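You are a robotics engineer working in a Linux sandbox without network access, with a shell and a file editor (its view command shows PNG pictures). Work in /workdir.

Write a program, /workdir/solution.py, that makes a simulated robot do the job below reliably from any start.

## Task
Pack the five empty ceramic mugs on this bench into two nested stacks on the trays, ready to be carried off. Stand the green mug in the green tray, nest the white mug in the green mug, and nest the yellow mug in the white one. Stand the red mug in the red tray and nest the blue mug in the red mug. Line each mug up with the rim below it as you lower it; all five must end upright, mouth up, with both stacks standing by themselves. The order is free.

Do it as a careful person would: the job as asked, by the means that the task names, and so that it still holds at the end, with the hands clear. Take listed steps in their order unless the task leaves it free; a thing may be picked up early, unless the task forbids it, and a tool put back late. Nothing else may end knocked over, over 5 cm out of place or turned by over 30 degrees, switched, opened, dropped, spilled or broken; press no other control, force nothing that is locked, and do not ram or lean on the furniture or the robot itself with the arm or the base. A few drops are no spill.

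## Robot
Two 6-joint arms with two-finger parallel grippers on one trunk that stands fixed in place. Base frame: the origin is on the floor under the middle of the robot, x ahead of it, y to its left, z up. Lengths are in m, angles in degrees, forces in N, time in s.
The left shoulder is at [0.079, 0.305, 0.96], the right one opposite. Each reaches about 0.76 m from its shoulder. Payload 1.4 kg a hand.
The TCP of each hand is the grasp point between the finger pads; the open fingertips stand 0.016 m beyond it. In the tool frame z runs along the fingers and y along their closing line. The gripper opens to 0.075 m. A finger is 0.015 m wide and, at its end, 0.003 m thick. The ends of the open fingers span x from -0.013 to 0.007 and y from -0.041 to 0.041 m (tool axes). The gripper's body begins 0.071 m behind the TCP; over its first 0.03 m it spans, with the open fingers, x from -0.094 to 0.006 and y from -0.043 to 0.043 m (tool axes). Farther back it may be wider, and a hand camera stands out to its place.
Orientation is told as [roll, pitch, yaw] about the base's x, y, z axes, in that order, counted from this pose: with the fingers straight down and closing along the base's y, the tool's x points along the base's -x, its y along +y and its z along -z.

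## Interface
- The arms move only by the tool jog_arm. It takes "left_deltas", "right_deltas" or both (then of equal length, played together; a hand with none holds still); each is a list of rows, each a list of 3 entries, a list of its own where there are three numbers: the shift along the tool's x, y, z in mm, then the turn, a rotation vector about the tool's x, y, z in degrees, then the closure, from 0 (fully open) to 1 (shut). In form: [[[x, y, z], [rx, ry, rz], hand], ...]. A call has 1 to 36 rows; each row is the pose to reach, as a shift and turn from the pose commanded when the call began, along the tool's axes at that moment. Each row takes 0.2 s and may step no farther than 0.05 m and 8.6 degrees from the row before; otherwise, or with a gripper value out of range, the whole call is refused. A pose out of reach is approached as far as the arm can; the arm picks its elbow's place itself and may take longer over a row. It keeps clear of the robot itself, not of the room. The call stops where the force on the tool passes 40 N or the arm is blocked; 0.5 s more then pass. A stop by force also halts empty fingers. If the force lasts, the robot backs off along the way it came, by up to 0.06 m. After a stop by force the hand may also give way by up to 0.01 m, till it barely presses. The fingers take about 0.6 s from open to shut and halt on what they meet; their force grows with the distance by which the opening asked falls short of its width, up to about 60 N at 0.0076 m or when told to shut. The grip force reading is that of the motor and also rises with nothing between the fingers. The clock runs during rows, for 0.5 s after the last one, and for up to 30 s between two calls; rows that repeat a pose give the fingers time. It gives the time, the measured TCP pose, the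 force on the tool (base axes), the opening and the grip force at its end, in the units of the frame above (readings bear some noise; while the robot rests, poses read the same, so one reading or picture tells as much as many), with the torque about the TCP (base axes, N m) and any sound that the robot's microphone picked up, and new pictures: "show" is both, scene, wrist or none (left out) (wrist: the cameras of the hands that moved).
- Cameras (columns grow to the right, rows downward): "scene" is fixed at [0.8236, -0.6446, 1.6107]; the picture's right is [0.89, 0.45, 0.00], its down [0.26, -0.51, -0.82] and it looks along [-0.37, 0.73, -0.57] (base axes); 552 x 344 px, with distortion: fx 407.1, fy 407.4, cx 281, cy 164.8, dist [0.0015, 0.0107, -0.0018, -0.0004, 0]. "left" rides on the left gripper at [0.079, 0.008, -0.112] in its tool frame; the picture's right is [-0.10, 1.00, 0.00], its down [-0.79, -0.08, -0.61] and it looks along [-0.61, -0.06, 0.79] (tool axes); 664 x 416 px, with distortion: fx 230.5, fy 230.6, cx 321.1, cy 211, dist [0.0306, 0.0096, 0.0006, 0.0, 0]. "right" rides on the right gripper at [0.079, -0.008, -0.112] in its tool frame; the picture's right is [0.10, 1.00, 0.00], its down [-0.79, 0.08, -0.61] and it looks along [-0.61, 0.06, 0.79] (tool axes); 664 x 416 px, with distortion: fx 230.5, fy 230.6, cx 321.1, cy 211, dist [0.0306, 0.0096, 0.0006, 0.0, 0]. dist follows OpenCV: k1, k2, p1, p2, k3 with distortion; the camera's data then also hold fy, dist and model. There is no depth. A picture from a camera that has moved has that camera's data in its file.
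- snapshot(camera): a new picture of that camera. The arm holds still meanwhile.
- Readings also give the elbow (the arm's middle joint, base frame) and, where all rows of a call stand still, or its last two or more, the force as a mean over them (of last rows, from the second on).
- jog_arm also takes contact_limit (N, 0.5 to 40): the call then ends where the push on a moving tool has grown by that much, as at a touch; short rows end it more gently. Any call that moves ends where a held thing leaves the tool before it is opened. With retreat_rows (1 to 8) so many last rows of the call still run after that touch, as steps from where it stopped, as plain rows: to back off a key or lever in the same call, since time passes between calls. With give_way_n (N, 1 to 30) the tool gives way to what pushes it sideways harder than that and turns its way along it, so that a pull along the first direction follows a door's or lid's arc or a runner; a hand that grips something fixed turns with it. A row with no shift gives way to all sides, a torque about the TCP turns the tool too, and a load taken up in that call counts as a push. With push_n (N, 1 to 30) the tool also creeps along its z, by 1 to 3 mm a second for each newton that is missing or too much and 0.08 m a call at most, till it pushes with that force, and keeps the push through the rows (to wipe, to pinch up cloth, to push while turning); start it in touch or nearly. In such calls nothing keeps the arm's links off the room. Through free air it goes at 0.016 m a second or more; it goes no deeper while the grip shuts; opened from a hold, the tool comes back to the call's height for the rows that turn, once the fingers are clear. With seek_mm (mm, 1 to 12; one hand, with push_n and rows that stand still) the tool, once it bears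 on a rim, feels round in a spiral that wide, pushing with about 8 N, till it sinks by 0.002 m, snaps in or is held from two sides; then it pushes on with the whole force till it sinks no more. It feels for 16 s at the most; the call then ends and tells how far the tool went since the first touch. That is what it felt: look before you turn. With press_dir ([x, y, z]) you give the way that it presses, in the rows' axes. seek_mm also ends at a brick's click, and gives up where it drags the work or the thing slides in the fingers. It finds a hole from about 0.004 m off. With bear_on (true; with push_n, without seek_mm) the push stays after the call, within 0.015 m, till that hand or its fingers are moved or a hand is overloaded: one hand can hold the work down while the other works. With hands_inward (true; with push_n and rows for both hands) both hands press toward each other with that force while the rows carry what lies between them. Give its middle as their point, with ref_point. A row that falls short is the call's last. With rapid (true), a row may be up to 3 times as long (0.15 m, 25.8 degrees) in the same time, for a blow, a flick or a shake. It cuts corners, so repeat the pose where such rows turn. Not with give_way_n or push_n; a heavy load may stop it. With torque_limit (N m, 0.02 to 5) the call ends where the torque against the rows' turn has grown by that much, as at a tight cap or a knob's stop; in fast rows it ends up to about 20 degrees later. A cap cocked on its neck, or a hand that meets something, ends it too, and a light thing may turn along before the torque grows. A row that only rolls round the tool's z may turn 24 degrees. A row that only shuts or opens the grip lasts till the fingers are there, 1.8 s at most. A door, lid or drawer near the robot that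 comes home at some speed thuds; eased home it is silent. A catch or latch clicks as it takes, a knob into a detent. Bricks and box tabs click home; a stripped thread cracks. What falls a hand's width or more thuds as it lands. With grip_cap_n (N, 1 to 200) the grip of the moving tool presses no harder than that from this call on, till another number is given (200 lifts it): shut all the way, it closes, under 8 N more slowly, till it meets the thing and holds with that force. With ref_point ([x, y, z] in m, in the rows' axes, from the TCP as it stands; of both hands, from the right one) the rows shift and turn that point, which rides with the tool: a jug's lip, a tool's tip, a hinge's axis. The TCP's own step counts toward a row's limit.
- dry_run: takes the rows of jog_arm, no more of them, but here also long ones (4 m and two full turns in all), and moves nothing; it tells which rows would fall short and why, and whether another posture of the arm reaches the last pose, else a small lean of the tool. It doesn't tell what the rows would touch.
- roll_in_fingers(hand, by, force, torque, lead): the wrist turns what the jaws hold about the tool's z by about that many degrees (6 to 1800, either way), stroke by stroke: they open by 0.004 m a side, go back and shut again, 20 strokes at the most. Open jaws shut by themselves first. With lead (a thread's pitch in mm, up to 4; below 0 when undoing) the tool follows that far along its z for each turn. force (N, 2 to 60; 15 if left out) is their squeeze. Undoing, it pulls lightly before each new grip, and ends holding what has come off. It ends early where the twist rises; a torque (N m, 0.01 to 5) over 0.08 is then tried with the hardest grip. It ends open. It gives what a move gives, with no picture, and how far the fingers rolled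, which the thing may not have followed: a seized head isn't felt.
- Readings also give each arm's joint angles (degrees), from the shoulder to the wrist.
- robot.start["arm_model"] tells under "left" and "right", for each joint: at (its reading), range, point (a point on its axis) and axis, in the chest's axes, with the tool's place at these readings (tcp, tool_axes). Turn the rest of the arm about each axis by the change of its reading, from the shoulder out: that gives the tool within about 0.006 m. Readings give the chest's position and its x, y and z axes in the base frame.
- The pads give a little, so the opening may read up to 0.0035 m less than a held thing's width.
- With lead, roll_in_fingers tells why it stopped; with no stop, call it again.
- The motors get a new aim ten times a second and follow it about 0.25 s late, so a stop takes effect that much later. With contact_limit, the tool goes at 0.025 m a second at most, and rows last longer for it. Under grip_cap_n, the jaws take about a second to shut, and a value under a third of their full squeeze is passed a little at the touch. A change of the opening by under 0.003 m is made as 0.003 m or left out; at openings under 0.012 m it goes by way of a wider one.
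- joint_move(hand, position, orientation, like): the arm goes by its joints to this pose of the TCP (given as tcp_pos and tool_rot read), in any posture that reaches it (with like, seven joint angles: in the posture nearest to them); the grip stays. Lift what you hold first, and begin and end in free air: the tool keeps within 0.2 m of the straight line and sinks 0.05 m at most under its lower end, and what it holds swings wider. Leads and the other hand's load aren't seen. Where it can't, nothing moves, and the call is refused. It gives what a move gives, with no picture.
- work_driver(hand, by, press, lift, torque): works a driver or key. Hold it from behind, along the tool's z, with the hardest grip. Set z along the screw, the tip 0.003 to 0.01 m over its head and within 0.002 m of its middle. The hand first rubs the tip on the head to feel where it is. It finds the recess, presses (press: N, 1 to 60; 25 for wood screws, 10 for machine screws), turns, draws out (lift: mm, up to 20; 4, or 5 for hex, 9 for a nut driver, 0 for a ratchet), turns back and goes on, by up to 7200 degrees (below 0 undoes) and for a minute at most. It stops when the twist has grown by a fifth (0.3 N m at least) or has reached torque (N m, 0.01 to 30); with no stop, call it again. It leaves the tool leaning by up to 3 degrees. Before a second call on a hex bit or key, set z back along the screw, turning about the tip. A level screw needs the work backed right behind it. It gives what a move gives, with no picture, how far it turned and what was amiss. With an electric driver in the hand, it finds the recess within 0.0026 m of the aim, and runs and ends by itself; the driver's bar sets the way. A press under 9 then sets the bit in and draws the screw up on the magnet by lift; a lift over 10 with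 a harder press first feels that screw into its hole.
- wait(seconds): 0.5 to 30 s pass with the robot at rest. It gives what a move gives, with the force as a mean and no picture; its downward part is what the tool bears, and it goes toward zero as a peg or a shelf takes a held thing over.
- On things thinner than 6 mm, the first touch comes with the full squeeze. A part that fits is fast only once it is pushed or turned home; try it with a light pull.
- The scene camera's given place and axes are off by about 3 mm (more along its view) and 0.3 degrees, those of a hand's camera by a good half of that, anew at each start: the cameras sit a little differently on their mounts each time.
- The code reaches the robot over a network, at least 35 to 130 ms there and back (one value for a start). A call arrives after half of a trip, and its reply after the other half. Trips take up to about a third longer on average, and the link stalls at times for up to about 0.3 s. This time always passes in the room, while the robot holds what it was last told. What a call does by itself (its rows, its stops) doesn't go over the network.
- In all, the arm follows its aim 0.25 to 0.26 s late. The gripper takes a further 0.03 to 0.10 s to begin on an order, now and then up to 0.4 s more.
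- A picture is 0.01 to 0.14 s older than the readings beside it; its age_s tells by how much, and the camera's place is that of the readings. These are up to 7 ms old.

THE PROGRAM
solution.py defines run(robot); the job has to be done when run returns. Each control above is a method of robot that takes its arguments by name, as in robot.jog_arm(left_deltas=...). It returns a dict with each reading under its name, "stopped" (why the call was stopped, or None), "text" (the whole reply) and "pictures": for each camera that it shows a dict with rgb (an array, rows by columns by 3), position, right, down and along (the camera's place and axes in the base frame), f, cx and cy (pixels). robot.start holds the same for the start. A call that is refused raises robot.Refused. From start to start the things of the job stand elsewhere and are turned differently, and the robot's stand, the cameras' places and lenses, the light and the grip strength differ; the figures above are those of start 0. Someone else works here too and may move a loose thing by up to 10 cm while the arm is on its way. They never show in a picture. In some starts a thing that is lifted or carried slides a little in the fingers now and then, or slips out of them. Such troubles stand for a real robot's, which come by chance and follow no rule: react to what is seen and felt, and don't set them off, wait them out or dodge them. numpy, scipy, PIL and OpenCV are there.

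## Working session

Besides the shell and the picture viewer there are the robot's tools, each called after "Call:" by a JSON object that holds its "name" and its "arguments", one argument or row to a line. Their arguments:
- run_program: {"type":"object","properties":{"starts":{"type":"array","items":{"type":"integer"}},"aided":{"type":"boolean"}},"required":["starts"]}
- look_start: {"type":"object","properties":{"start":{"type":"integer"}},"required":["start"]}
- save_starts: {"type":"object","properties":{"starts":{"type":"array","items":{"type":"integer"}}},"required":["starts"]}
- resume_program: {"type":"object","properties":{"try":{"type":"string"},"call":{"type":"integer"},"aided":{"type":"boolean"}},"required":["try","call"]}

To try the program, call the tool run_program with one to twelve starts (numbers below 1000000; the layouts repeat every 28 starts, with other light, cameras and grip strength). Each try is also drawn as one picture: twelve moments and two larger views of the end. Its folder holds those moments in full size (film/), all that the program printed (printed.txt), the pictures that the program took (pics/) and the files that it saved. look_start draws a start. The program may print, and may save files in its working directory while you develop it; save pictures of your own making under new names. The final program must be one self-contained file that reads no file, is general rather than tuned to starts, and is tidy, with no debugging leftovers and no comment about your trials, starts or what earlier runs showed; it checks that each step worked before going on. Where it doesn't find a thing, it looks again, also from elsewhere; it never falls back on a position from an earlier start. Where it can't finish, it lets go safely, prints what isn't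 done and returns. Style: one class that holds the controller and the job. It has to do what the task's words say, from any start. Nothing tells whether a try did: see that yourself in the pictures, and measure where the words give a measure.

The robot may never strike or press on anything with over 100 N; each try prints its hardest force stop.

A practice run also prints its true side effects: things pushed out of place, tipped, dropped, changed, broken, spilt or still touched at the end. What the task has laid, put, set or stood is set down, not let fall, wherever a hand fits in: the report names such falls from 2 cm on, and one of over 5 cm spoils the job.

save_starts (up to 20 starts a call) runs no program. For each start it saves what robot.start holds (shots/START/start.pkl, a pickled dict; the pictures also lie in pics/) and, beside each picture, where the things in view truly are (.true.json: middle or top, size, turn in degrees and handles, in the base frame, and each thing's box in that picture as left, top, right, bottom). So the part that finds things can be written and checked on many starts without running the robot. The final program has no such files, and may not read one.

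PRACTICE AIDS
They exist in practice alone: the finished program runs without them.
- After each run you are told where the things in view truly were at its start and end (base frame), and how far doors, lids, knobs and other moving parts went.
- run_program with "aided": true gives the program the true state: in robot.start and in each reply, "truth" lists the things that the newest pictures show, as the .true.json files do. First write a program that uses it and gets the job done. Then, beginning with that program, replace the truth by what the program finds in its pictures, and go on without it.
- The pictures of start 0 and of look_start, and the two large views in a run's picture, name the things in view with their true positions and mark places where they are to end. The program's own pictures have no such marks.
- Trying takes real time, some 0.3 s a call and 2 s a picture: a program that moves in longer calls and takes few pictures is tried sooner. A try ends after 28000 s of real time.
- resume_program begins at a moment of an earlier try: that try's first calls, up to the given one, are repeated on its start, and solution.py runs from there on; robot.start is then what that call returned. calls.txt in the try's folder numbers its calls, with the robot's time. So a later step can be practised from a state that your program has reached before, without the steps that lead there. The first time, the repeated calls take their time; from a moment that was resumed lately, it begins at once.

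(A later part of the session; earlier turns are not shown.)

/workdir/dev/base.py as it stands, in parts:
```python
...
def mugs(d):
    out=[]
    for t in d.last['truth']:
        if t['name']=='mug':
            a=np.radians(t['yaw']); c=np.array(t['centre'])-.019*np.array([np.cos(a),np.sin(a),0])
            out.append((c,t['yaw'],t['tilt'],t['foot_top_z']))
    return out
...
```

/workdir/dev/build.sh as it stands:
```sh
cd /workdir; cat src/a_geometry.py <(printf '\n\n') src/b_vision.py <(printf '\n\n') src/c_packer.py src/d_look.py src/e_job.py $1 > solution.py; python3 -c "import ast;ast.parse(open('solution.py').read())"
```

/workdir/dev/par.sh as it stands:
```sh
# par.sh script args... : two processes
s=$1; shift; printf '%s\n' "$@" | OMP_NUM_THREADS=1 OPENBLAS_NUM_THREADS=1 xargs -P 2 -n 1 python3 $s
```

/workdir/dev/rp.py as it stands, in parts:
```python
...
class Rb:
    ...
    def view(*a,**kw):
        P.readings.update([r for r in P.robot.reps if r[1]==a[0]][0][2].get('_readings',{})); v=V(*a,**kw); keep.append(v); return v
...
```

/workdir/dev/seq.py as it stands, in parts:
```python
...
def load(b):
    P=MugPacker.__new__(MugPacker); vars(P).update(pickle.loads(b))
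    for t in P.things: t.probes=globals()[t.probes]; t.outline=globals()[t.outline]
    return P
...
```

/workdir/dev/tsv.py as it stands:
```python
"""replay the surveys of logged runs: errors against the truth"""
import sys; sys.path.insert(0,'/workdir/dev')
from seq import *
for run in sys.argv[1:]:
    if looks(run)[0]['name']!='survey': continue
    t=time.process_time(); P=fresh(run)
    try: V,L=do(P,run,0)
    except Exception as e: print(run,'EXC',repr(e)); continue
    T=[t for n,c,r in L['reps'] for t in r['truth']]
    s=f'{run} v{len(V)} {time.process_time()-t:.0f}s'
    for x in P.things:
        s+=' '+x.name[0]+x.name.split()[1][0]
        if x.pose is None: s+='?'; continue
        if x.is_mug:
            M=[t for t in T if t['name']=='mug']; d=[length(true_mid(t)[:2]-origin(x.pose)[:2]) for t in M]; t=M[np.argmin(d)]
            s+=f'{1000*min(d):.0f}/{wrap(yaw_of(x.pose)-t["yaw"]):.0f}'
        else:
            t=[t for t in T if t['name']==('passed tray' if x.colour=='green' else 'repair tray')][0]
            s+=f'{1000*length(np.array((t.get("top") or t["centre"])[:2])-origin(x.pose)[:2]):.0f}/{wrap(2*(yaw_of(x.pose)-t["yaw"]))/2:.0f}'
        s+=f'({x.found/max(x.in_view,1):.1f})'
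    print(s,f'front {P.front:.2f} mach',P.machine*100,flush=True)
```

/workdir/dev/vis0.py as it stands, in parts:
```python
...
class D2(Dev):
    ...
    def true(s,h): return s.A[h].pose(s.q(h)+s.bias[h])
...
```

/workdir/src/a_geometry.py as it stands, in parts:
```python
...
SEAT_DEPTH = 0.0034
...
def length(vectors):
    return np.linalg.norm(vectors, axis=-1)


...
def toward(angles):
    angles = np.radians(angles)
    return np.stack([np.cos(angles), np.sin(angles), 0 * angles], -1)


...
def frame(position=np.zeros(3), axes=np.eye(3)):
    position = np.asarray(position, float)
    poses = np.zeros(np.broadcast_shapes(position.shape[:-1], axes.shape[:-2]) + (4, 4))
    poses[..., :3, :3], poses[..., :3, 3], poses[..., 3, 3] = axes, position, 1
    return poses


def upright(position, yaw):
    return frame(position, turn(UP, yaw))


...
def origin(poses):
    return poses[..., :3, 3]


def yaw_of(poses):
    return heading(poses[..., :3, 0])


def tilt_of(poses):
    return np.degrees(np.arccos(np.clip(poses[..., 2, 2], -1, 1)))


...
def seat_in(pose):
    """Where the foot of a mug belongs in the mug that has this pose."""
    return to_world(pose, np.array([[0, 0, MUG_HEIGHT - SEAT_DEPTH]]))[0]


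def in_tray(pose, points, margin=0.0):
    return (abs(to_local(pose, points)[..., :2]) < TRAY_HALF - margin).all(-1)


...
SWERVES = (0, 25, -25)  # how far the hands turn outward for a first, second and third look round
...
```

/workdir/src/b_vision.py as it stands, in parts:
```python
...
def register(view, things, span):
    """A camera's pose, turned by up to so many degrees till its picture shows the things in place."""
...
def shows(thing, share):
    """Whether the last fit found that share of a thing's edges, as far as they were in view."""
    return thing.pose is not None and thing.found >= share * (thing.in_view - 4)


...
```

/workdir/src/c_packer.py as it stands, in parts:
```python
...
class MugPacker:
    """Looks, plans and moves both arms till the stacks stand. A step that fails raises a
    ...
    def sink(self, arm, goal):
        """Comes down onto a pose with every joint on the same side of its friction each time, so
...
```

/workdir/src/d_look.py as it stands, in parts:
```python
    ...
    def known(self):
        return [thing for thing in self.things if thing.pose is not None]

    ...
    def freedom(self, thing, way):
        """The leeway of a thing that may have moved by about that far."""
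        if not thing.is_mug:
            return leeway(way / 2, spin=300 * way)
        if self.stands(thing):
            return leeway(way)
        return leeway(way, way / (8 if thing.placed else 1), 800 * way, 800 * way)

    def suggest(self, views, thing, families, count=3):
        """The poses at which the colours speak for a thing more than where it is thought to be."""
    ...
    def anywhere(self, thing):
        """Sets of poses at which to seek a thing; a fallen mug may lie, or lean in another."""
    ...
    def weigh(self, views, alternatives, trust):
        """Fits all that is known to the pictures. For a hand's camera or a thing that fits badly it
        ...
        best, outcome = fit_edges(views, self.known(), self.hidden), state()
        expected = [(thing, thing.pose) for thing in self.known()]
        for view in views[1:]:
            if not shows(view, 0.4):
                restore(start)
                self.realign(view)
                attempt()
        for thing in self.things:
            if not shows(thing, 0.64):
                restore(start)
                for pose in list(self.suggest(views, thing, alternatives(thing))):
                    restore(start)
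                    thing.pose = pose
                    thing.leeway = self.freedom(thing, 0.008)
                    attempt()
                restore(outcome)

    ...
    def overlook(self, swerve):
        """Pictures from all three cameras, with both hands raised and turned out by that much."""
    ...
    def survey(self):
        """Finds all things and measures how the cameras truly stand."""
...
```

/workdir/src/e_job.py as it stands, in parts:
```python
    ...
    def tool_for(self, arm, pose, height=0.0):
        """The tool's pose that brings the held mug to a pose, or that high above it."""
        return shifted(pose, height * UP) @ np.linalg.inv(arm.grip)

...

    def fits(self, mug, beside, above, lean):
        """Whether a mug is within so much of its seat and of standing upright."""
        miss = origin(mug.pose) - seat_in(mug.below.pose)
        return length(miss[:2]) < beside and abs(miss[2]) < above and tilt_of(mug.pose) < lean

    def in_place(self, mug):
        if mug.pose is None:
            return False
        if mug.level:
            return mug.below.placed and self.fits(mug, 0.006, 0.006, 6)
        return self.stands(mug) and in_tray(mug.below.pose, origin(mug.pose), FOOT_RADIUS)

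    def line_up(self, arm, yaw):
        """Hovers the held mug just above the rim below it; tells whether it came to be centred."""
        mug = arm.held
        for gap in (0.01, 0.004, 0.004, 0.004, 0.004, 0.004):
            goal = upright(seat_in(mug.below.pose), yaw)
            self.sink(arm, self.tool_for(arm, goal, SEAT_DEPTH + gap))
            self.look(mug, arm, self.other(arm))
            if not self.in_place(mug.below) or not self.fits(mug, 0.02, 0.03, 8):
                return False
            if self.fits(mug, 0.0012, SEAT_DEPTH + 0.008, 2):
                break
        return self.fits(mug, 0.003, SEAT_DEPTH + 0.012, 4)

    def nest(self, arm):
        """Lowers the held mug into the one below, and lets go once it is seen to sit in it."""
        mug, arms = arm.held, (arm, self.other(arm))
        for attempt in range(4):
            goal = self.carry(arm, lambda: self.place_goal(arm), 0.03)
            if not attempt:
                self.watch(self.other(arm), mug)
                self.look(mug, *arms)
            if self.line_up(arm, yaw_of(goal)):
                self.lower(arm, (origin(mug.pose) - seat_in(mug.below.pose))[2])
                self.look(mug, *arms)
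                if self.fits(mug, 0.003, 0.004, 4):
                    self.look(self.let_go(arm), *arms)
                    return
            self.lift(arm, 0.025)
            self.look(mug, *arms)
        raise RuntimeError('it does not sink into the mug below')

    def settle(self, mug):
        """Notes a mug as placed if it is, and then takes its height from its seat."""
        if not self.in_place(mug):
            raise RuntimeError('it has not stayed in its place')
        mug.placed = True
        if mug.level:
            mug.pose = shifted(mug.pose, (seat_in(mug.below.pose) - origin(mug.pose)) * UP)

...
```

```bash
cd /workdir && python3 - <<'E'
p='src/e_job.py'; s=open(p).read()
s=s.replace('''    def fits(self, mug, beside, above, lean):
        """Whether a mug is within so much of its seat and of standing upright."""
        miss = origin(mug.pose) - seat_in(mug.below.pose)
        return length(miss[:2]) < beside and abs(miss[2]) < above and tilt_of(mug.pose) < lean
''','''    def fits(self, mug, beside, above, lean):
        """Whether a mug is within so much of its seat and of standing upright."""
        miss = origin(mug.pose) - origin(nested(mug, yaw_of(mug.pose)))
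        return length(miss[:2]) < beside and -0.02 < miss[2] < above and tilt_of(mug.pose) < lean
''')
s=s.replace("self.fits(mug, 0.006, 0.006, 6)","self.fits(mug, 0.007, 0.006, 6.5)")
s=s.replace('''        for gap in (0.01, 0.004, 0.004, 0.004, 0.004, 0.004):
            goal = upright(seat_in(mug.below.pose), yaw)
            self.sink(arm, self.tool_for(arm, goal, SEAT_DEPTH + gap))
''','''        for gap in [0.01] + 5 * [0.005]:
            self.sink(arm, self.tool_for(arm, nested(mug, yaw), SEAT_DEPTH + gap))
''')
s=s.replace("SEAT_DEPTH + 0.008, 2)","SEAT_DEPTH + 0.009, 2)")
s=s.replace('''                if self.fits(mug, 0.003, 0.004, 4):
''','''                if self.fits(mug, 0.0028 + attempt / 5000, (2 * mug.level + attempt - 1) / 1000, 4):
''')
s=s.replace('''        if not self.in_place(mug):
            raise RuntimeError('it has not stayed in its place')
''','''        if not self.in_place(mug) or tilt_of(mug.pose) > 4 + mug.failures / 2:
            raise RuntimeError('it has not stayed upright in its place')
''')
open(p,'w').write(s)
p='src/a_geometry.py'; s=open(p).read()
s=s.replace('''def in_tray(pose''','''def nested(mug, yaw):
    """A mug's pose in the one below it: a hair toward its handle, or that side would sink in."""
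    return upright(seat_in(mug.below.pose), yaw) @ frame(0.001 * X)


def in_tray(pose''')
open(p,'w').write(s)
E
sleep 120; cat /tmp/tsv.txt | cut -c1-175; pgrep -f tsv.py
```

```text
023_start14 v3 9s gt3/-0(0.6) rt3/-0(0.8) rm3/-2(0.8) ym4/0(0.7) gm3/2(0.6) bm4/0(0.9) wm5/2(0.7) front 0.38 mach [65. 15.]
023_start10 v3 10s gt8/-0(0.6) rt8/-1(0.8) rm7/0(0.8) ym7/1(0.5) gm7/-6(0.6) bm7/-1(0.8) wm6/-2(0.6) front 0.37 mach [66. 28.]
023_start16 v3 10s gt8/-0(0.9) rt8/-1(0.8) rm7/-4(0.8) ym7/-3(0.7) gm8/-3(0.7) bm6/-2(0.8) wm7/-1(0.8) front 0.34 mach [61. 32.]
023_start18 v3 11s gt3/1(0.6) rt5/-0(0.6) rm3/2(0.8) ym2/1(0.6) gm2/3(0.7) bm3/0(0.6) wm2/1(0.7) front 0.38 mach [65. 26.]
023_start19 v3 7s gt3/0(0.7) rt3/0(0.7) rm3/3(0.8) ym4/1(0.6) gm4/0(0.6) bm4/-4(0.8) wm6/1(0.7) front 0.37 mach [64. 47.]
023_start20 v3 10s gt2/1(0.6) rt2/-0(0.7) rm4/0(0.7) ym4/0(0.7) gm4/-2(0.7) bm5/0(0.7) wm4/-0(0.6) front 0.36 mach [65. 16.]
023_start22 v3 8s gt8/-1(0.7) rt7/0(0.9) rm6/0(0.8) ym8/-0(0.7) gm8/0(0.6) bm8/3(0.9) wm8/-1(0.5) front 0.41 mach [65. 34.]
023_start24 v3 6s gt5/1(0.6) rt5/0(0.7) rm2/1(0.8) ym3/4(0.6) gm3/-0(0.7) bm1/1(0.7) wm5/-4(0.7) front 0.39 mach [65. 26.]
023_start26 v3 6s gt9/-0(0.7) rt7/0(0.8) rm7/-2(0.8) ym6/4(0.7) gm8/-0(0.7) bm8/-1(0.9) wm7/2(0.8) front 0.37 mach [65. 37.]
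Traceback (most recent call last):
  File "/workdir/dev/tsv.py", line 5, in <module>
    if looks(run)[0]['name']!='survey': continue
       ~~~~~~~~~~^^^
IndexError: list index out of range
Traceback (most recent call last):
  File "/workdir/dev/tsv.py", line 5, in <module>
    if looks(run)[0]['name']!='survey': continue
       ~~~~~~~~~~^^^
IndexError: list index out of range
Traceback (most recent call last):
  File "/workdir/dev/tsv.py", line 5, in <module>
    if looks(run)[0]['name']!='survey': continue
       ~~~~~~~~~~^^^
IndexError: list index out of range
Traceback (most recent call last):
  File "/workdir/dev/tsv.py", line 5, in <module>
    if looks(run)[0]['name']!='survey': continue
       ~~~~~~~~~~^^^
IndexError: list index out of range
023_start45 v3 9s gt9/1(0.9) rt9/-0(0.7) rm6/-3(0.9) ym6/-0(0.8) gm7/0(0.8) bm6/-3(0.8) wm6/-1(0.7) front 0.37 mach [66. 46.]
029_start112 v3 10s gt1/0(0.8) rt1/0(0.7) rm3/1(0.8) ym2/-1(0.7) gm1/-2(0.6) bm3/1(0.8) wm2/0(0.6) front 0.36 mach [65. 46.]
029_start113 v3 11s gt8/-1(0.7) rt10/-0(0.8) rm10/-3(0.8) ym8/-3(0.7) gm7/-2(0.6) bm12/6(0.8) wm7/-2(0.7) front 0.37 mach [64. 26.]
029_start114 v3 6s gt6/-1(0.7) rt4/-0(0.9) rm5/-1(0.8) ym3/1(0.7) gm4/-4(0.8) bm4/-1(0.8) wm4/3(0.8) front 0.46 mach [75. 27.]
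029_start115 v3 10s gt10/-1(0.5) rt9/0(0.8) rm8/-2(0.9) ym7/3(0.7) gm6/1(0.5) bm6/-0(0.7) wm8/-1(0.7) front 0.32 mach [60. 52.]
029_start116 v3 10s gt9/0(0.8) rt10/0(0.8) rm10/3(0.8) ym10/0(0.6) gm10/-1(0.6) bm11/2(0.8) wm7/8(0.6) front 0.35 mach [64. 28.]
029_start117 v3 7s gt7/1(0.6) rt4/-0(0.7) rm3/-3(0.7) ym3/-1(0.7) gm3/-3(0.7) bm3/-2(0.7) wm4/-2(0.7) front 0.37 mach [64. 26.]
029_start118 v3 9s gt8/0(0.7) rt9/-0(0.8) rm7/-1(0.8) ym9/1(0.7) gm8/-0(0.7) bm10/-3(0.9) wm8/0(0.6) front 0.26 mach [60. 43.]
029_start119 v3 6s gt10/1(0.6) rt3/-1(0.8) rm3/1(0.8) ym6/-4(0.7) gm4/-1(0.7) bm3/-1(0.8) wm7/-3(0.7) front 0.38 mach [65. 32.]
029_start121 v3 10s gt5/-0(0.8) rt7/-0(0.8) rm7/-5(0.7) ym5/-4(0.6) gm6/-1(0.5) bm9/-1(0.5) wm6/0(0.6) front 0.32 mach [59. 42.]
029_start120 v3 11s gt6/-0(0.6) rt6/0(0.8) rm4/1(0.8) ym5/3(0.6) gm5/1(0.6) bm4/3(0.8) wm7/-1(0.8) front 0.31 mach [64. 27.]
029_start20 v3 6s gt2/1(0.6) rt2/-0(0.7) rm4/0(0.7) ym4/-0(0.7) gm5/-2(0.7) bm5/0(0.7) wm4/-0(0.6) front 0.36 mach [65. 15.]
029_start14 v3 7s gt3/-0(0.6) rt3/-0(0.8) rm3/-2(0.9) ym4/0(0.8) gm3/5(0.6) bm3/0(0.9) wm6/2(0.7) front 0.38 mach [65. 15.]
030_start114 v3 4s gt7/-0(0.7) rt4/-0(0.8) rm5/-1(0.8) ym3/1(0.7) gm4/-4(0.8) bm4/-1(0.8) wm4/3(0.8) front 0.46 mach [75. 27.]
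030_start112 v3 7s gt1/0(0.8) rt1/0(0.7) rm3/1(0.8) ym2/-1(0.7) gm1/-2(0.6) bm3/1(0.8) wm2/0(0.6) front 0.36 mach [65. 46.]
030_start115 v3 6s gt7/-1(0.6) rt9/0(0.8) rm8/-2(0.9) ym7/-0(0.7) gm7/1(0.5) bm6/3(0.7) wm8/-1(0.7) front 0.32 mach [60. 52.]
030_start116 v3 10s gt9/1(0.8) rt10/1(0.8) rm10/3(0.8) ym11/0(0.6) gm10/-1(0.6) bm11/-1(0.8) wm7/5(0.6) front 0.35 mach [64. 28.]
030_start118 v3 9s gt8/0(0.7) rt10/-0(0.8) rm7/-4(0.8) ym9/1(0.7) gm8/-0(0.6) bm10/-0(0.9) wm8/0(0.6) front 0.26 mach [60. 43.]
030_start119 v3 4s gt9/-0(0.6) rt3/-1(0.7) rm4/1(0.8) ym6/-4(0.7) gm5/-1(0.7) bm4/-1(0.8) wm8/0(0.7) front 0.38 mach [65. 32.]
030_start121 v3 8s gt5/-0(0.9) rt7/-0(0.8) rm7/-2(0.7) ym6/-4(0.6) gm7/-1(0.4) bm9/-1(0.5) wm5/0(0.6) front 0.32 mach [59. 41.]
030_start120 v3 11s gt5/0(0.7) rt6/0(0.8) rm4/1(0.8) ym5/3(0.6) gm5/1(0.6) bm4/3(0.8) wm7/-1(0.8) front 0.31 mach [64. 27.]
030_start14 v3 6s gt4/-0(0.6) rt3/-0(0.8) rm3/-2(0.8) ym4/-0(0.8) gm2/2(0.6) bm3/0(0.9) wm5/2(0.7) front 0.38 mach [65. 15.]
```

```bash
cd /workdir && ls shots | tr '\n' ' '; ls shots/$(ls shots | head -1) shots/$(ls shots | head -1)/pics; ls dev; cat > dev/tscene.py <<'E'
"""scene-only first detection + edge fit on saved starts"""
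import sys,json; sys.path.insert(0,'/workdir/dev')
from rp import *
for n in sys.argv[1:]:
    st=pickle.load(open(f'shots/{n}/start.pkl','rb'))
    R=Record(start=st,Refused=RuntimeError,snapshot=lambda camera:st); P=MugPacker(R)
    T=json.load(open(glob.glob(f'shots/{n}/pics/*scene*.true.json')[0])); T=T if isinstance(T,list) else list(T.values())[0]
    M=[t for t in T if t['name']=='mug']
    scene=P.view('scene')
    for thing in P.things:
        for thing.pose in P.suggest([scene], thing, P.anywhere(thing), 1): thing.leeway=P.freedom(thing,.02)
    s=''
    first={c:m.pose for c,m in P.mugs.items()}
    P.weigh([scene],P.anywhere,0)
    for i,c in enumerate(['green','white','yellow','red','blue']):
        m=P.mugs[c]
        def err(p):
            if p is None: return 999
            return min(1000*length((np.array(t['centre'])-.0188*toward(t['yaw'])-origin(p))[:2]) for t in (M[i:i+1] if len(M)==5 else M))
        if err(m.pose)>18 or err(first[c])>25: s+=f' {c} {err(first[c]):.0f}>{err(m.pose):.0f} ({m.found:.0f}/{m.in_view})' if m.pose is not None else f' {c} none'
    for t in P.trays.values():
        q=[x for x in T if x['name']==('passed tray' if t.colour=='green' else 'repair tray')][0]
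        if t.pose is None or length(np.array((q.get('top') or q['centre'])[:2])-origin(t.pose)[:2])>.02: s+=' '+t.name
    if s: print(n,len(M),s,flush=True)
E
time (ls shots | xargs -n 12 -P 2 env OMP_NUM_THREADS=1 python3 dev/tscene.py)
```

```text
0 1 10 11 12 13 14 15 16 17 18 19 2 20 21 22 23 24 25 26 27 3 4 5 6 7 8 9 shots/0:
pics
start.pkl

shots/0/pics:
000_left.json
000_left.png
000_left.true.json
000_right.json
000_right.png
000_right.true.json
000_scene.json
000_scene.png
000_scene.true.json
base.py
bench.py
both.sh
build.sh
chroma.pkl
chroma.py
chroma2.py
crop.py
e1.py
e10.py
e2.py
e3.py
e4.py
e5.py
e6.py
e7.py
e8.py
e9.py
fit.pkl
hcache.py
hook_log.py
hook_survey.py
hv
hv2.py
hvotes.py
kin.py
lag.py
lay.py
lyreach.py
m0.png
m18.png
m27.png
m9.png
maps.py
mkresume.py
model.py
mont.py
nesterr.py
nests.py
par.sh
prof.py
renest.py
rp.py
s.png
seq
seq.py
seq.txt
sheet.py
sim.py
stack.py
stats.py
stats2.py
stats3.py
sv0.png
sv1.png
sv11.png
sv12.png
sv13.png
sv2.png
sv21.png
sv25.png
sv3.png
sv5.png
sv7.png
sv9.png
t.py
thandle.py
tpath.py
trev.py
trev2.py
trueposes.pkl
truthviews.py
tsurvey.py
tsv.py
ttray.py
vis0.py
vshare.py
z.png
z.pyTraceback (most recent call last):
  File "/workdir/dev/tscene.py", line 8, in <module>
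    M=[t for t in T if t['name']=='mug']
                  ^
TypeError: 'float' object is not iterable
Traceback (most recent call last):
  File "/workdir/dev/tscene.py", line 8, in <module>
    M=[t for t in T if t['name']=='mug']
                  ^
TypeError: 'float' object is not iterable
Traceback (most recent call last):
  File "/workdir/dev/tscene.py", line 8, in <module>
    M=[t for t in T if t['name']=='mug']
                  ^
TypeError: 'float' object is not iterable

real	0m1.606s
user	0m2.489s
sys	0m0.305s
```

```bash
cd /workdir && head -c 400 shots/0/pics/000_scene.true.json; sed -i "s/T=T if isinstance(T,list) else list(T.values())\[0\]/T=[v for v in T.values() if isinstance(v,list) and v and isinstance(v[0],dict)][0]/" dev/tscene.py; echo; time (ls shots | xargs -n 14 -P 2 env OMP_NUM_THREADS=1 python3 dev/tscene.py)
```

```text
{"time_s": 0.0, "things": [{"name": "mug", "centre": [0.44, 0.273, 0.927], "size": [0.116, 0.078, 0.095], "yaw": -4.0, "tilt": 0, "foot_top_z": [0.88, 0.975], "handles": [[0.493, 0.269, 0.935]], "box": [287, 141, 324, 182]}, {"name": "passed tray", "top": [0.682, 0.371, 0.883], "size": [0.208, 0.148], "yaw": -22.0}, {"name": "mug", "centre": [0.452, 0.528, 0.927], "size": [0.116, 0.078, 0.095], "y
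0 5  white 29>12 (50/82)
22 5  white 682>673 (41/78)
1 5  green 62>69 (8/62) white 1017>1020 (33/80)
25 5  green tray
12 5  white 143>138 (5/56)
26 5  white 499>490 (24/74) red 27>19 (50/58) blue 15>23 (67/82) red tray
13 5  green none
14 5  white 1030>1032 (35/82)
15 5  blue 47>43 (8/44)
16 5  white 1041>1039 (11/35)
7 5  green none
18 5  yellow none
8 5  white 1011>1007 (26/66)
real	0m43.910s
user	1m21.050s
sys	0m2.055s
```

Call:
{"name": "save_starts", "arguments": {
  "starts": [280,281,282,283,284,285,286,287,288,289,290,291,292,293,294,295,296,297,298,299]
}}

```text
shots/280: start.pkl, pics/000_scene.true.json, pics/000_right.true.json, pics/000_left.true.json
shots/281: start.pkl, pics/000_scene.true.json, pics/000_right.true.json, pics/000_left.true.json
shots/282: start.pkl, pics/000_scene.true.json, pics/000_right.true.json, pics/000_left.true.json
shots/283: start.pkl, pics/000_scene.true.json, pics/000_right.true.json, pics/000_left.true.json
shots/284: start.pkl, pics/000_scene.true.json, pics/000_right.true.json, pics/000_left.true.json
shots/285: start.pkl, pics/000_scene.true.json, pics/000_right.true.json, pics/000_left.true.json
shots/286: start.pkl, pics/000_scene.true.json, pics/000_right.true.json, pics/000_left.true.json
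shots/287: start.pkl, pics/000_scene.true.json, pics/000_right.true.json, pics/000_left.true.json
shots/288: start.pkl, pics/000_scene.true.json, pics/000_right.true.json, pics/000_left.true.json
shots/289: start.pkl, pics/000_scene.true.json, pics/000_right.true.json, pics/000_left.true.json
shots/290: start.pkl, pics/000_scene.true.json, pics/000_right.true.json, pics/000_left.true.json
shots/291: start.pkl, pics/000_scene.true.json, pics/000_right.true.json, pics/000_left.true.json
shots/292: start.pkl, pics/000_scene.true.json, pics/000_right.true.json, pics/000_left.true.json
shots/293: start.pkl, pics/000_scene.true.json, pics/000_right.true.json, pics/000_left.true.json
shots/294: start.pkl, pics/000_scene.true.json, pics/000_right.true.json, pics/000_left.true.json
shots/295: start.pkl, pics/000_scene.true.json, pics/000_right.true.json, pics/000_left.true.json
shots/296: start.pkl, pics/000_scene.true.json, pics/000_right.true.json, pics/000_left.true.json
shots/297: start.pkl, pics/000_scene.true.json, pics/000_right.true.json, pics/000_left.true.json
shots/298: start.pkl, pics/000_scene.true.json, pics/000_right.true.json, pics/000_left.true.json
shots/299: start.pkl, pics/000_scene.true.json, pics/000_right.true.json, pics/000_left.true.json
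```

Call:
{"name": "save_starts", "arguments": {
  "starts": [300,301,302,303,304,305,306,307,308,309,310,311,312,313,314,315,316,317,318,319]
}}

```text
shots/300: start.pkl, pics/000_scene.true.json, pics/000_right.true.json, pics/000_left.true.json
shots/301: start.pkl, pics/000_scene.true.json, pics/000_right.true.json, pics/000_left.true.json
shots/302: start.pkl, pics/000_scene.true.json, pics/000_right.true.json, pics/000_left.true.json
shots/303: start.pkl, pics/000_scene.true.json, pics/000_right.true.json, pics/000_left.true.json
shots/304: start.pkl, pics/000_scene.true.json, pics/000_right.true.json, pics/000_left.true.json
shots/305: start.pkl, pics/000_scene.true.json, pics/000_right.true.json, pics/000_left.true.json
shots/306: start.pkl, pics/000_scene.true.json, pics/000_right.true.json, pics/000_left.true.json
shots/307: start.pkl, pics/000_scene.true.json, pics/000_right.true.json, pics/000_left.true.json
shots/308: start.pkl, pics/000_scene.true.json, pics/000_right.true.json, pics/000_left.true.json
shots/309: start.pkl, pics/000_scene.true.json, pics/000_right.true.json, pics/000_left.true.json
shots/310: start.pkl, pics/000_scene.true.json, pics/000_right.true.json, pics/000_left.true.json
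shots/311: start.pkl, pics/000_scene.true.json, pics/000_right.true.json, pics/000_left.true.json
shots/312: start.pkl, pics/000_scene.true.json, pics/000_right.true.json, pics/000_left.true.json
shots/313: start.pkl, pics/000_scene.true.json, pics/000_right.true.json, pics/000_left.true.json
shots/314: start.pkl, pics/000_scene.true.json, pics/000_right.true.json, pics/000_left.true.json
shots/315: start.pkl, pics/000_scene.true.json, pics/000_right.true.json, pics/000_left.true.json
shots/316: start.pkl, pics/000_scene.true.json, pics/000_right.true.json, pics/000_left.true.json
shots/317: start.pkl, pics/000_scene.true.json, pics/000_right.true.json, pics/000_left.true.json
shots/318: start.pkl, pics/000_scene.true.json, pics/000_right.true.json, pics/000_left.true.json
shots/319: start.pkl, pics/000_scene.true.json, pics/000_right.true.json, pics/000_left.true.json
```

Call:
{"name": "save_starts", "arguments": {
  "starts": [320,321,322,323,324,325,326,327,328,329,330,331,332,333,334,335,336,337,338,339]
}}

```text
shots/320: start.pkl, pics/000_scene.true.json, pics/000_right.true.json, pics/000_left.true.json
shots/321: start.pkl, pics/000_scene.true.json, pics/000_right.true.json, pics/000_left.true.json
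shots/322: start.pkl, pics/000_scene.true.json, pics/000_right.true.json, pics/000_left.true.json
shots/323: start.pkl, pics/000_scene.true.json, pics/000_right.true.json, pics/000_left.true.json
shots/324: start.pkl, pics/000_scene.true.json, pics/000_right.true.json, pics/000_left.true.json
shots/325: start.pkl, pics/000_scene.true.json, pics/000_right.true.json, pics/000_left.true.json
shots/326: start.pkl, pics/000_scene.true.json, pics/000_right.true.json, pics/000_left.true.json
shots/327: start.pkl, pics/000_scene.true.json, pics/000_right.true.json, pics/000_left.true.json
shots/328: start.pkl, pics/000_scene.true.json, pics/000_right.true.json, pics/000_left.true.json
shots/329: start.pkl, pics/000_scene.true.json, pics/000_right.true.json, pics/000_left.true.json
shots/330: start.pkl, pics/000_scene.true.json, pics/000_right.true.json, pics/000_left.true.json
shots/331: start.pkl, pics/000_scene.true.json, pics/000_right.true.json, pics/000_left.true.json
shots/332: start.pkl, pics/000_scene.true.json, pics/000_right.true.json, pics/000_left.true.json
shots/333: start.pkl, pics/000_scene.true.json, pics/000_right.true.json, pics/000_left.true.json
shots/334: start.pkl, pics/000_scene.true.json, pics/000_right.true.json, pics/000_left.true.json
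shots/335: start.pkl, pics/000_scene.true.json, pics/000_right.true.json, pics/000_left.true.json
shots/336: start.pkl, pics/000_scene.true.json, pics/000_right.true.json, pics/000_left.true.json
shots/337: start.pkl, pics/000_scene.true.json, pics/000_right.true.json, pics/000_left.true.json
shots/338: start.pkl, pics/000_scene.true.json, pics/000_right.true.json, pics/000_left.true.json
shots/339: start.pkl, pics/000_scene.true.json, pics/000_right.true.json, pics/000_left.true.json
```

```bash
cd /workdir && python3 - <<'E'
p='src/d_look.py'; s=open(p).read()
s=s.replace("            if not shows(thing, 0.64):\n","            if not trust or not shows(thing, 0.64):\n")
open(p,'w').write(s)
p='dev/tscene.py'; s=open(p).read()
a=s.index("    scene=P.view"); b=s.index("    for i,c in enum")
s=s[:a]+'''    P.slide=lambda *a,**k:None; s=''; SWERVES=(0,)
    try: P.survey()
    except RuntimeError: s+=' (again)'
    first={c:m.pose for c,m in P.mugs.items()}
'''+s[b:]
s=s.replace("s+=' '+t.name","s+=' '+t.name+(f' ({t.found:.0f}/{t.in_view})' if t.pose is not None else ' none')")
open(p,'w').write(s)
E
time (ls shots | xargs -n 11 -P 2 env OMP_NUM_THREADS=1 python3 dev/tscene.py)
```

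```text
1 5  white 1020>1020 (37/97)
22 5  white 672>672 (42/104)
14 5  white 1033>1033 (35/82)
25 5  green tray (11/23)
15 5  blue 37>37 (9/39)
26 5  blue 20>20 (67/82)
16 5  white 1038>1038 (11/35)
280 5  white 869>869 (16/64)
18 5  (again) yellow none
292 5  (again) green 23>23 (7/57) white 987>987 (24/83)
309 5  (again) green 19>19 (69/105) red 69>69 (7/56)
299 5  yellow 44>44 (16/109)
311 5  (again) green tray none
312 5  white 265>265 (10/38)
325 5  (again) white none
316 5  (again) blue none
318 5  green tray (15/34)
328 5  white 240>240 (14/94)
319 5  (again) red none
329 5  (again)
330 5  white 1255>1255 (25/58)
331 5  white 831>831 (27/77)
320 5  (again) yellow none
Still running in the background as job /tmp/bash_jobs.1000/07287b03b8e2 (pid 9188).Traceback (most recent call last):
  File "/workdir/dev/tscene.py", line 20, in <module>
    q=[x for x in T if x['name']==('passed tray' if t.colour=='green' else 'repair tray')][0]
      ~~~~~~~~~~~~~~~~~~~~~~~~~~~~~~~~~~~~~~~~~~~~~~~~~~~~~~~~~~~~~~~~~~~~~~~~~~~~~~~~~~~~^^^
IndexError: list index out of range
```

```bash
cd /workdir; cat /tmp/bash_jobs.1000/07287b03b8e2/stdout | tail -5; pkill -f tscene.py; sed -n '/def survey/,$p' src/d_look.py
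```

```text
330 5  white 1255>1255 (25/58)
331 5  white 831>831 (27/77)
320 5  (again) yellow none
334 5  (again)
8 5  white 1006>1006 (29/94)
    def survey(self):
        """Finds all things and measures how the cameras truly stand."""
        for swerve in SWERVES:
            scene, *wrists = views = self.overlook(swerve)
            for thing in self.things:
                thing.pose = None
            for thing in self.things:
                for thing.pose in self.suggest([scene], thing, self.anywhere(thing), 1):
                    thing.leeway = self.freedom(thing, 0.02)
            for view in wrists:
                view.pose = register(view, self.known(), 7)
            self.weigh(views, self.anywhere, 0)
            if all(shows(thing, 0.15) for thing in self.things):
                break
        else:
            raise RuntimeError('not all mugs and trays are to be seen')
        for view in wrists:
            self.calibrate(view)
        self.scene_pose = scene.pose
        self.map_bench(views)
        for mug in self.mugs.values():
            self.find_handle(views, mug)

    def review(self):
        """Checks with both hands clear where the mugs are, and seeks any that has gone."""
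        for swerve in SWERVES:
            views = self.overlook(swerve)
            self.observe(views)
            bearing = [mug.below.name for mug in self.mugs.values() if mug.placed and shows(mug, 0.25)]
            for mug in self.mugs.values():
                if mug.name not in bearing and not shows(mug, 0.15 if mug.placed else 0.25):
                    mug.pose, mug.fallen = None, True
            fallen = [mug for mug in self.mugs.values() if mug.fallen]
            if fallen:
                self.observe(views)
            if all(shows(mug, 0.55) for mug in fallen):
                break
        for mug in self.mugs.values():
            if mug.fallen and not shows(mug, 0.35):
                mug.pose = None
            mug.placed = mug.placed and self.in_place(mug)
```

```bash
cd /workdir && python3 - <<'E'
p='src/d_look.py'; s=open(p).read()
s=s.replace('''        for swerve in SWERVES:
            scene, *wrists = views = self.overlook(swerve)
            for thing in self.things:
                thing.pose = None
            for thing in self.things:
                for thing.pose in self.suggest([scene], thing, self.anywhere(thing), 1):
                    thing.leeway = self.freedom(thing, 0.02)
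            for view in wrists:
                view.pose = register(view, self.known(), 7)
            self.weigh(views, self.anywhere, 0)
            if all(shows(thing, 0.15) for thing in self.things):
                break
        else:
            raise RuntimeError('not all mugs and trays are to be seen')
''','''        doubtful = self.things
        for swerve in SWERVES:
            scene, *wrists = views = self.overlook(swerve)
            for thing in doubtful:
                thing.pose = None
            for thing in doubtful:
                for thing.pose in self.suggest([scene], thing, self.anywhere(thing), 1):
                    thing.leeway = self.freedom(thing, 0.02)
            for view in wrists:
                view.pose = register(view, self.known(), 7)
            self.weigh(views, self.anywhere, 0)
            doubtful = [thing for thing in self.things
                        if not shows(thing, 0.5 if thing.colour == 'white' else 0.35)]
            if not doubtful:
                break
        if not all(shows(thing, 0.15) for thing in self.things):
            raise RuntimeError('not all mugs and trays are to be seen')
''')
open(p,'w').write(s)
E
bash dev/par.sh dev/tsv.py 030_start14 030_start121 023_start22 029_start115 | cut -c1-170; bash dev/build.sh dev/hook_log.py; cp -r src old/src_031
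```

```text
030_start121 v3 19s gt5/-0(0.9) rt7/-0(0.8) rm7/-2(0.7) ym6/-4(0.6) gm7/-1(0.4) bm9/-1(0.5) wm5/0(0.6) front 0.32 mach [59. 41.]
030_start14 v3 21s gt4/-0(0.6) rt3/-0(0.8) rm3/-2(0.8) ym4/-0(0.8) gm2/2(0.6) bm3/0(0.9) wm5/2(0.7) front 0.38 mach [65. 15.]
023_start22 v3 15s gt8/-1(0.7) rt7/0(0.9) rm6/0(0.8) ym8/-0(0.7) gm8/0(0.6) bm8/3(0.9) wm8/-1(0.5) front 0.41 mach [65. 34.]
029_start115 v3 19s gt10/-1(0.5) rt9/0(0.8) rm8/-2(0.9) ym7/3(0.7) gm6/1(0.5) bm6/-0(0.7) wm8/-1(0.7) front 0.32 mach [60. 52.]
```

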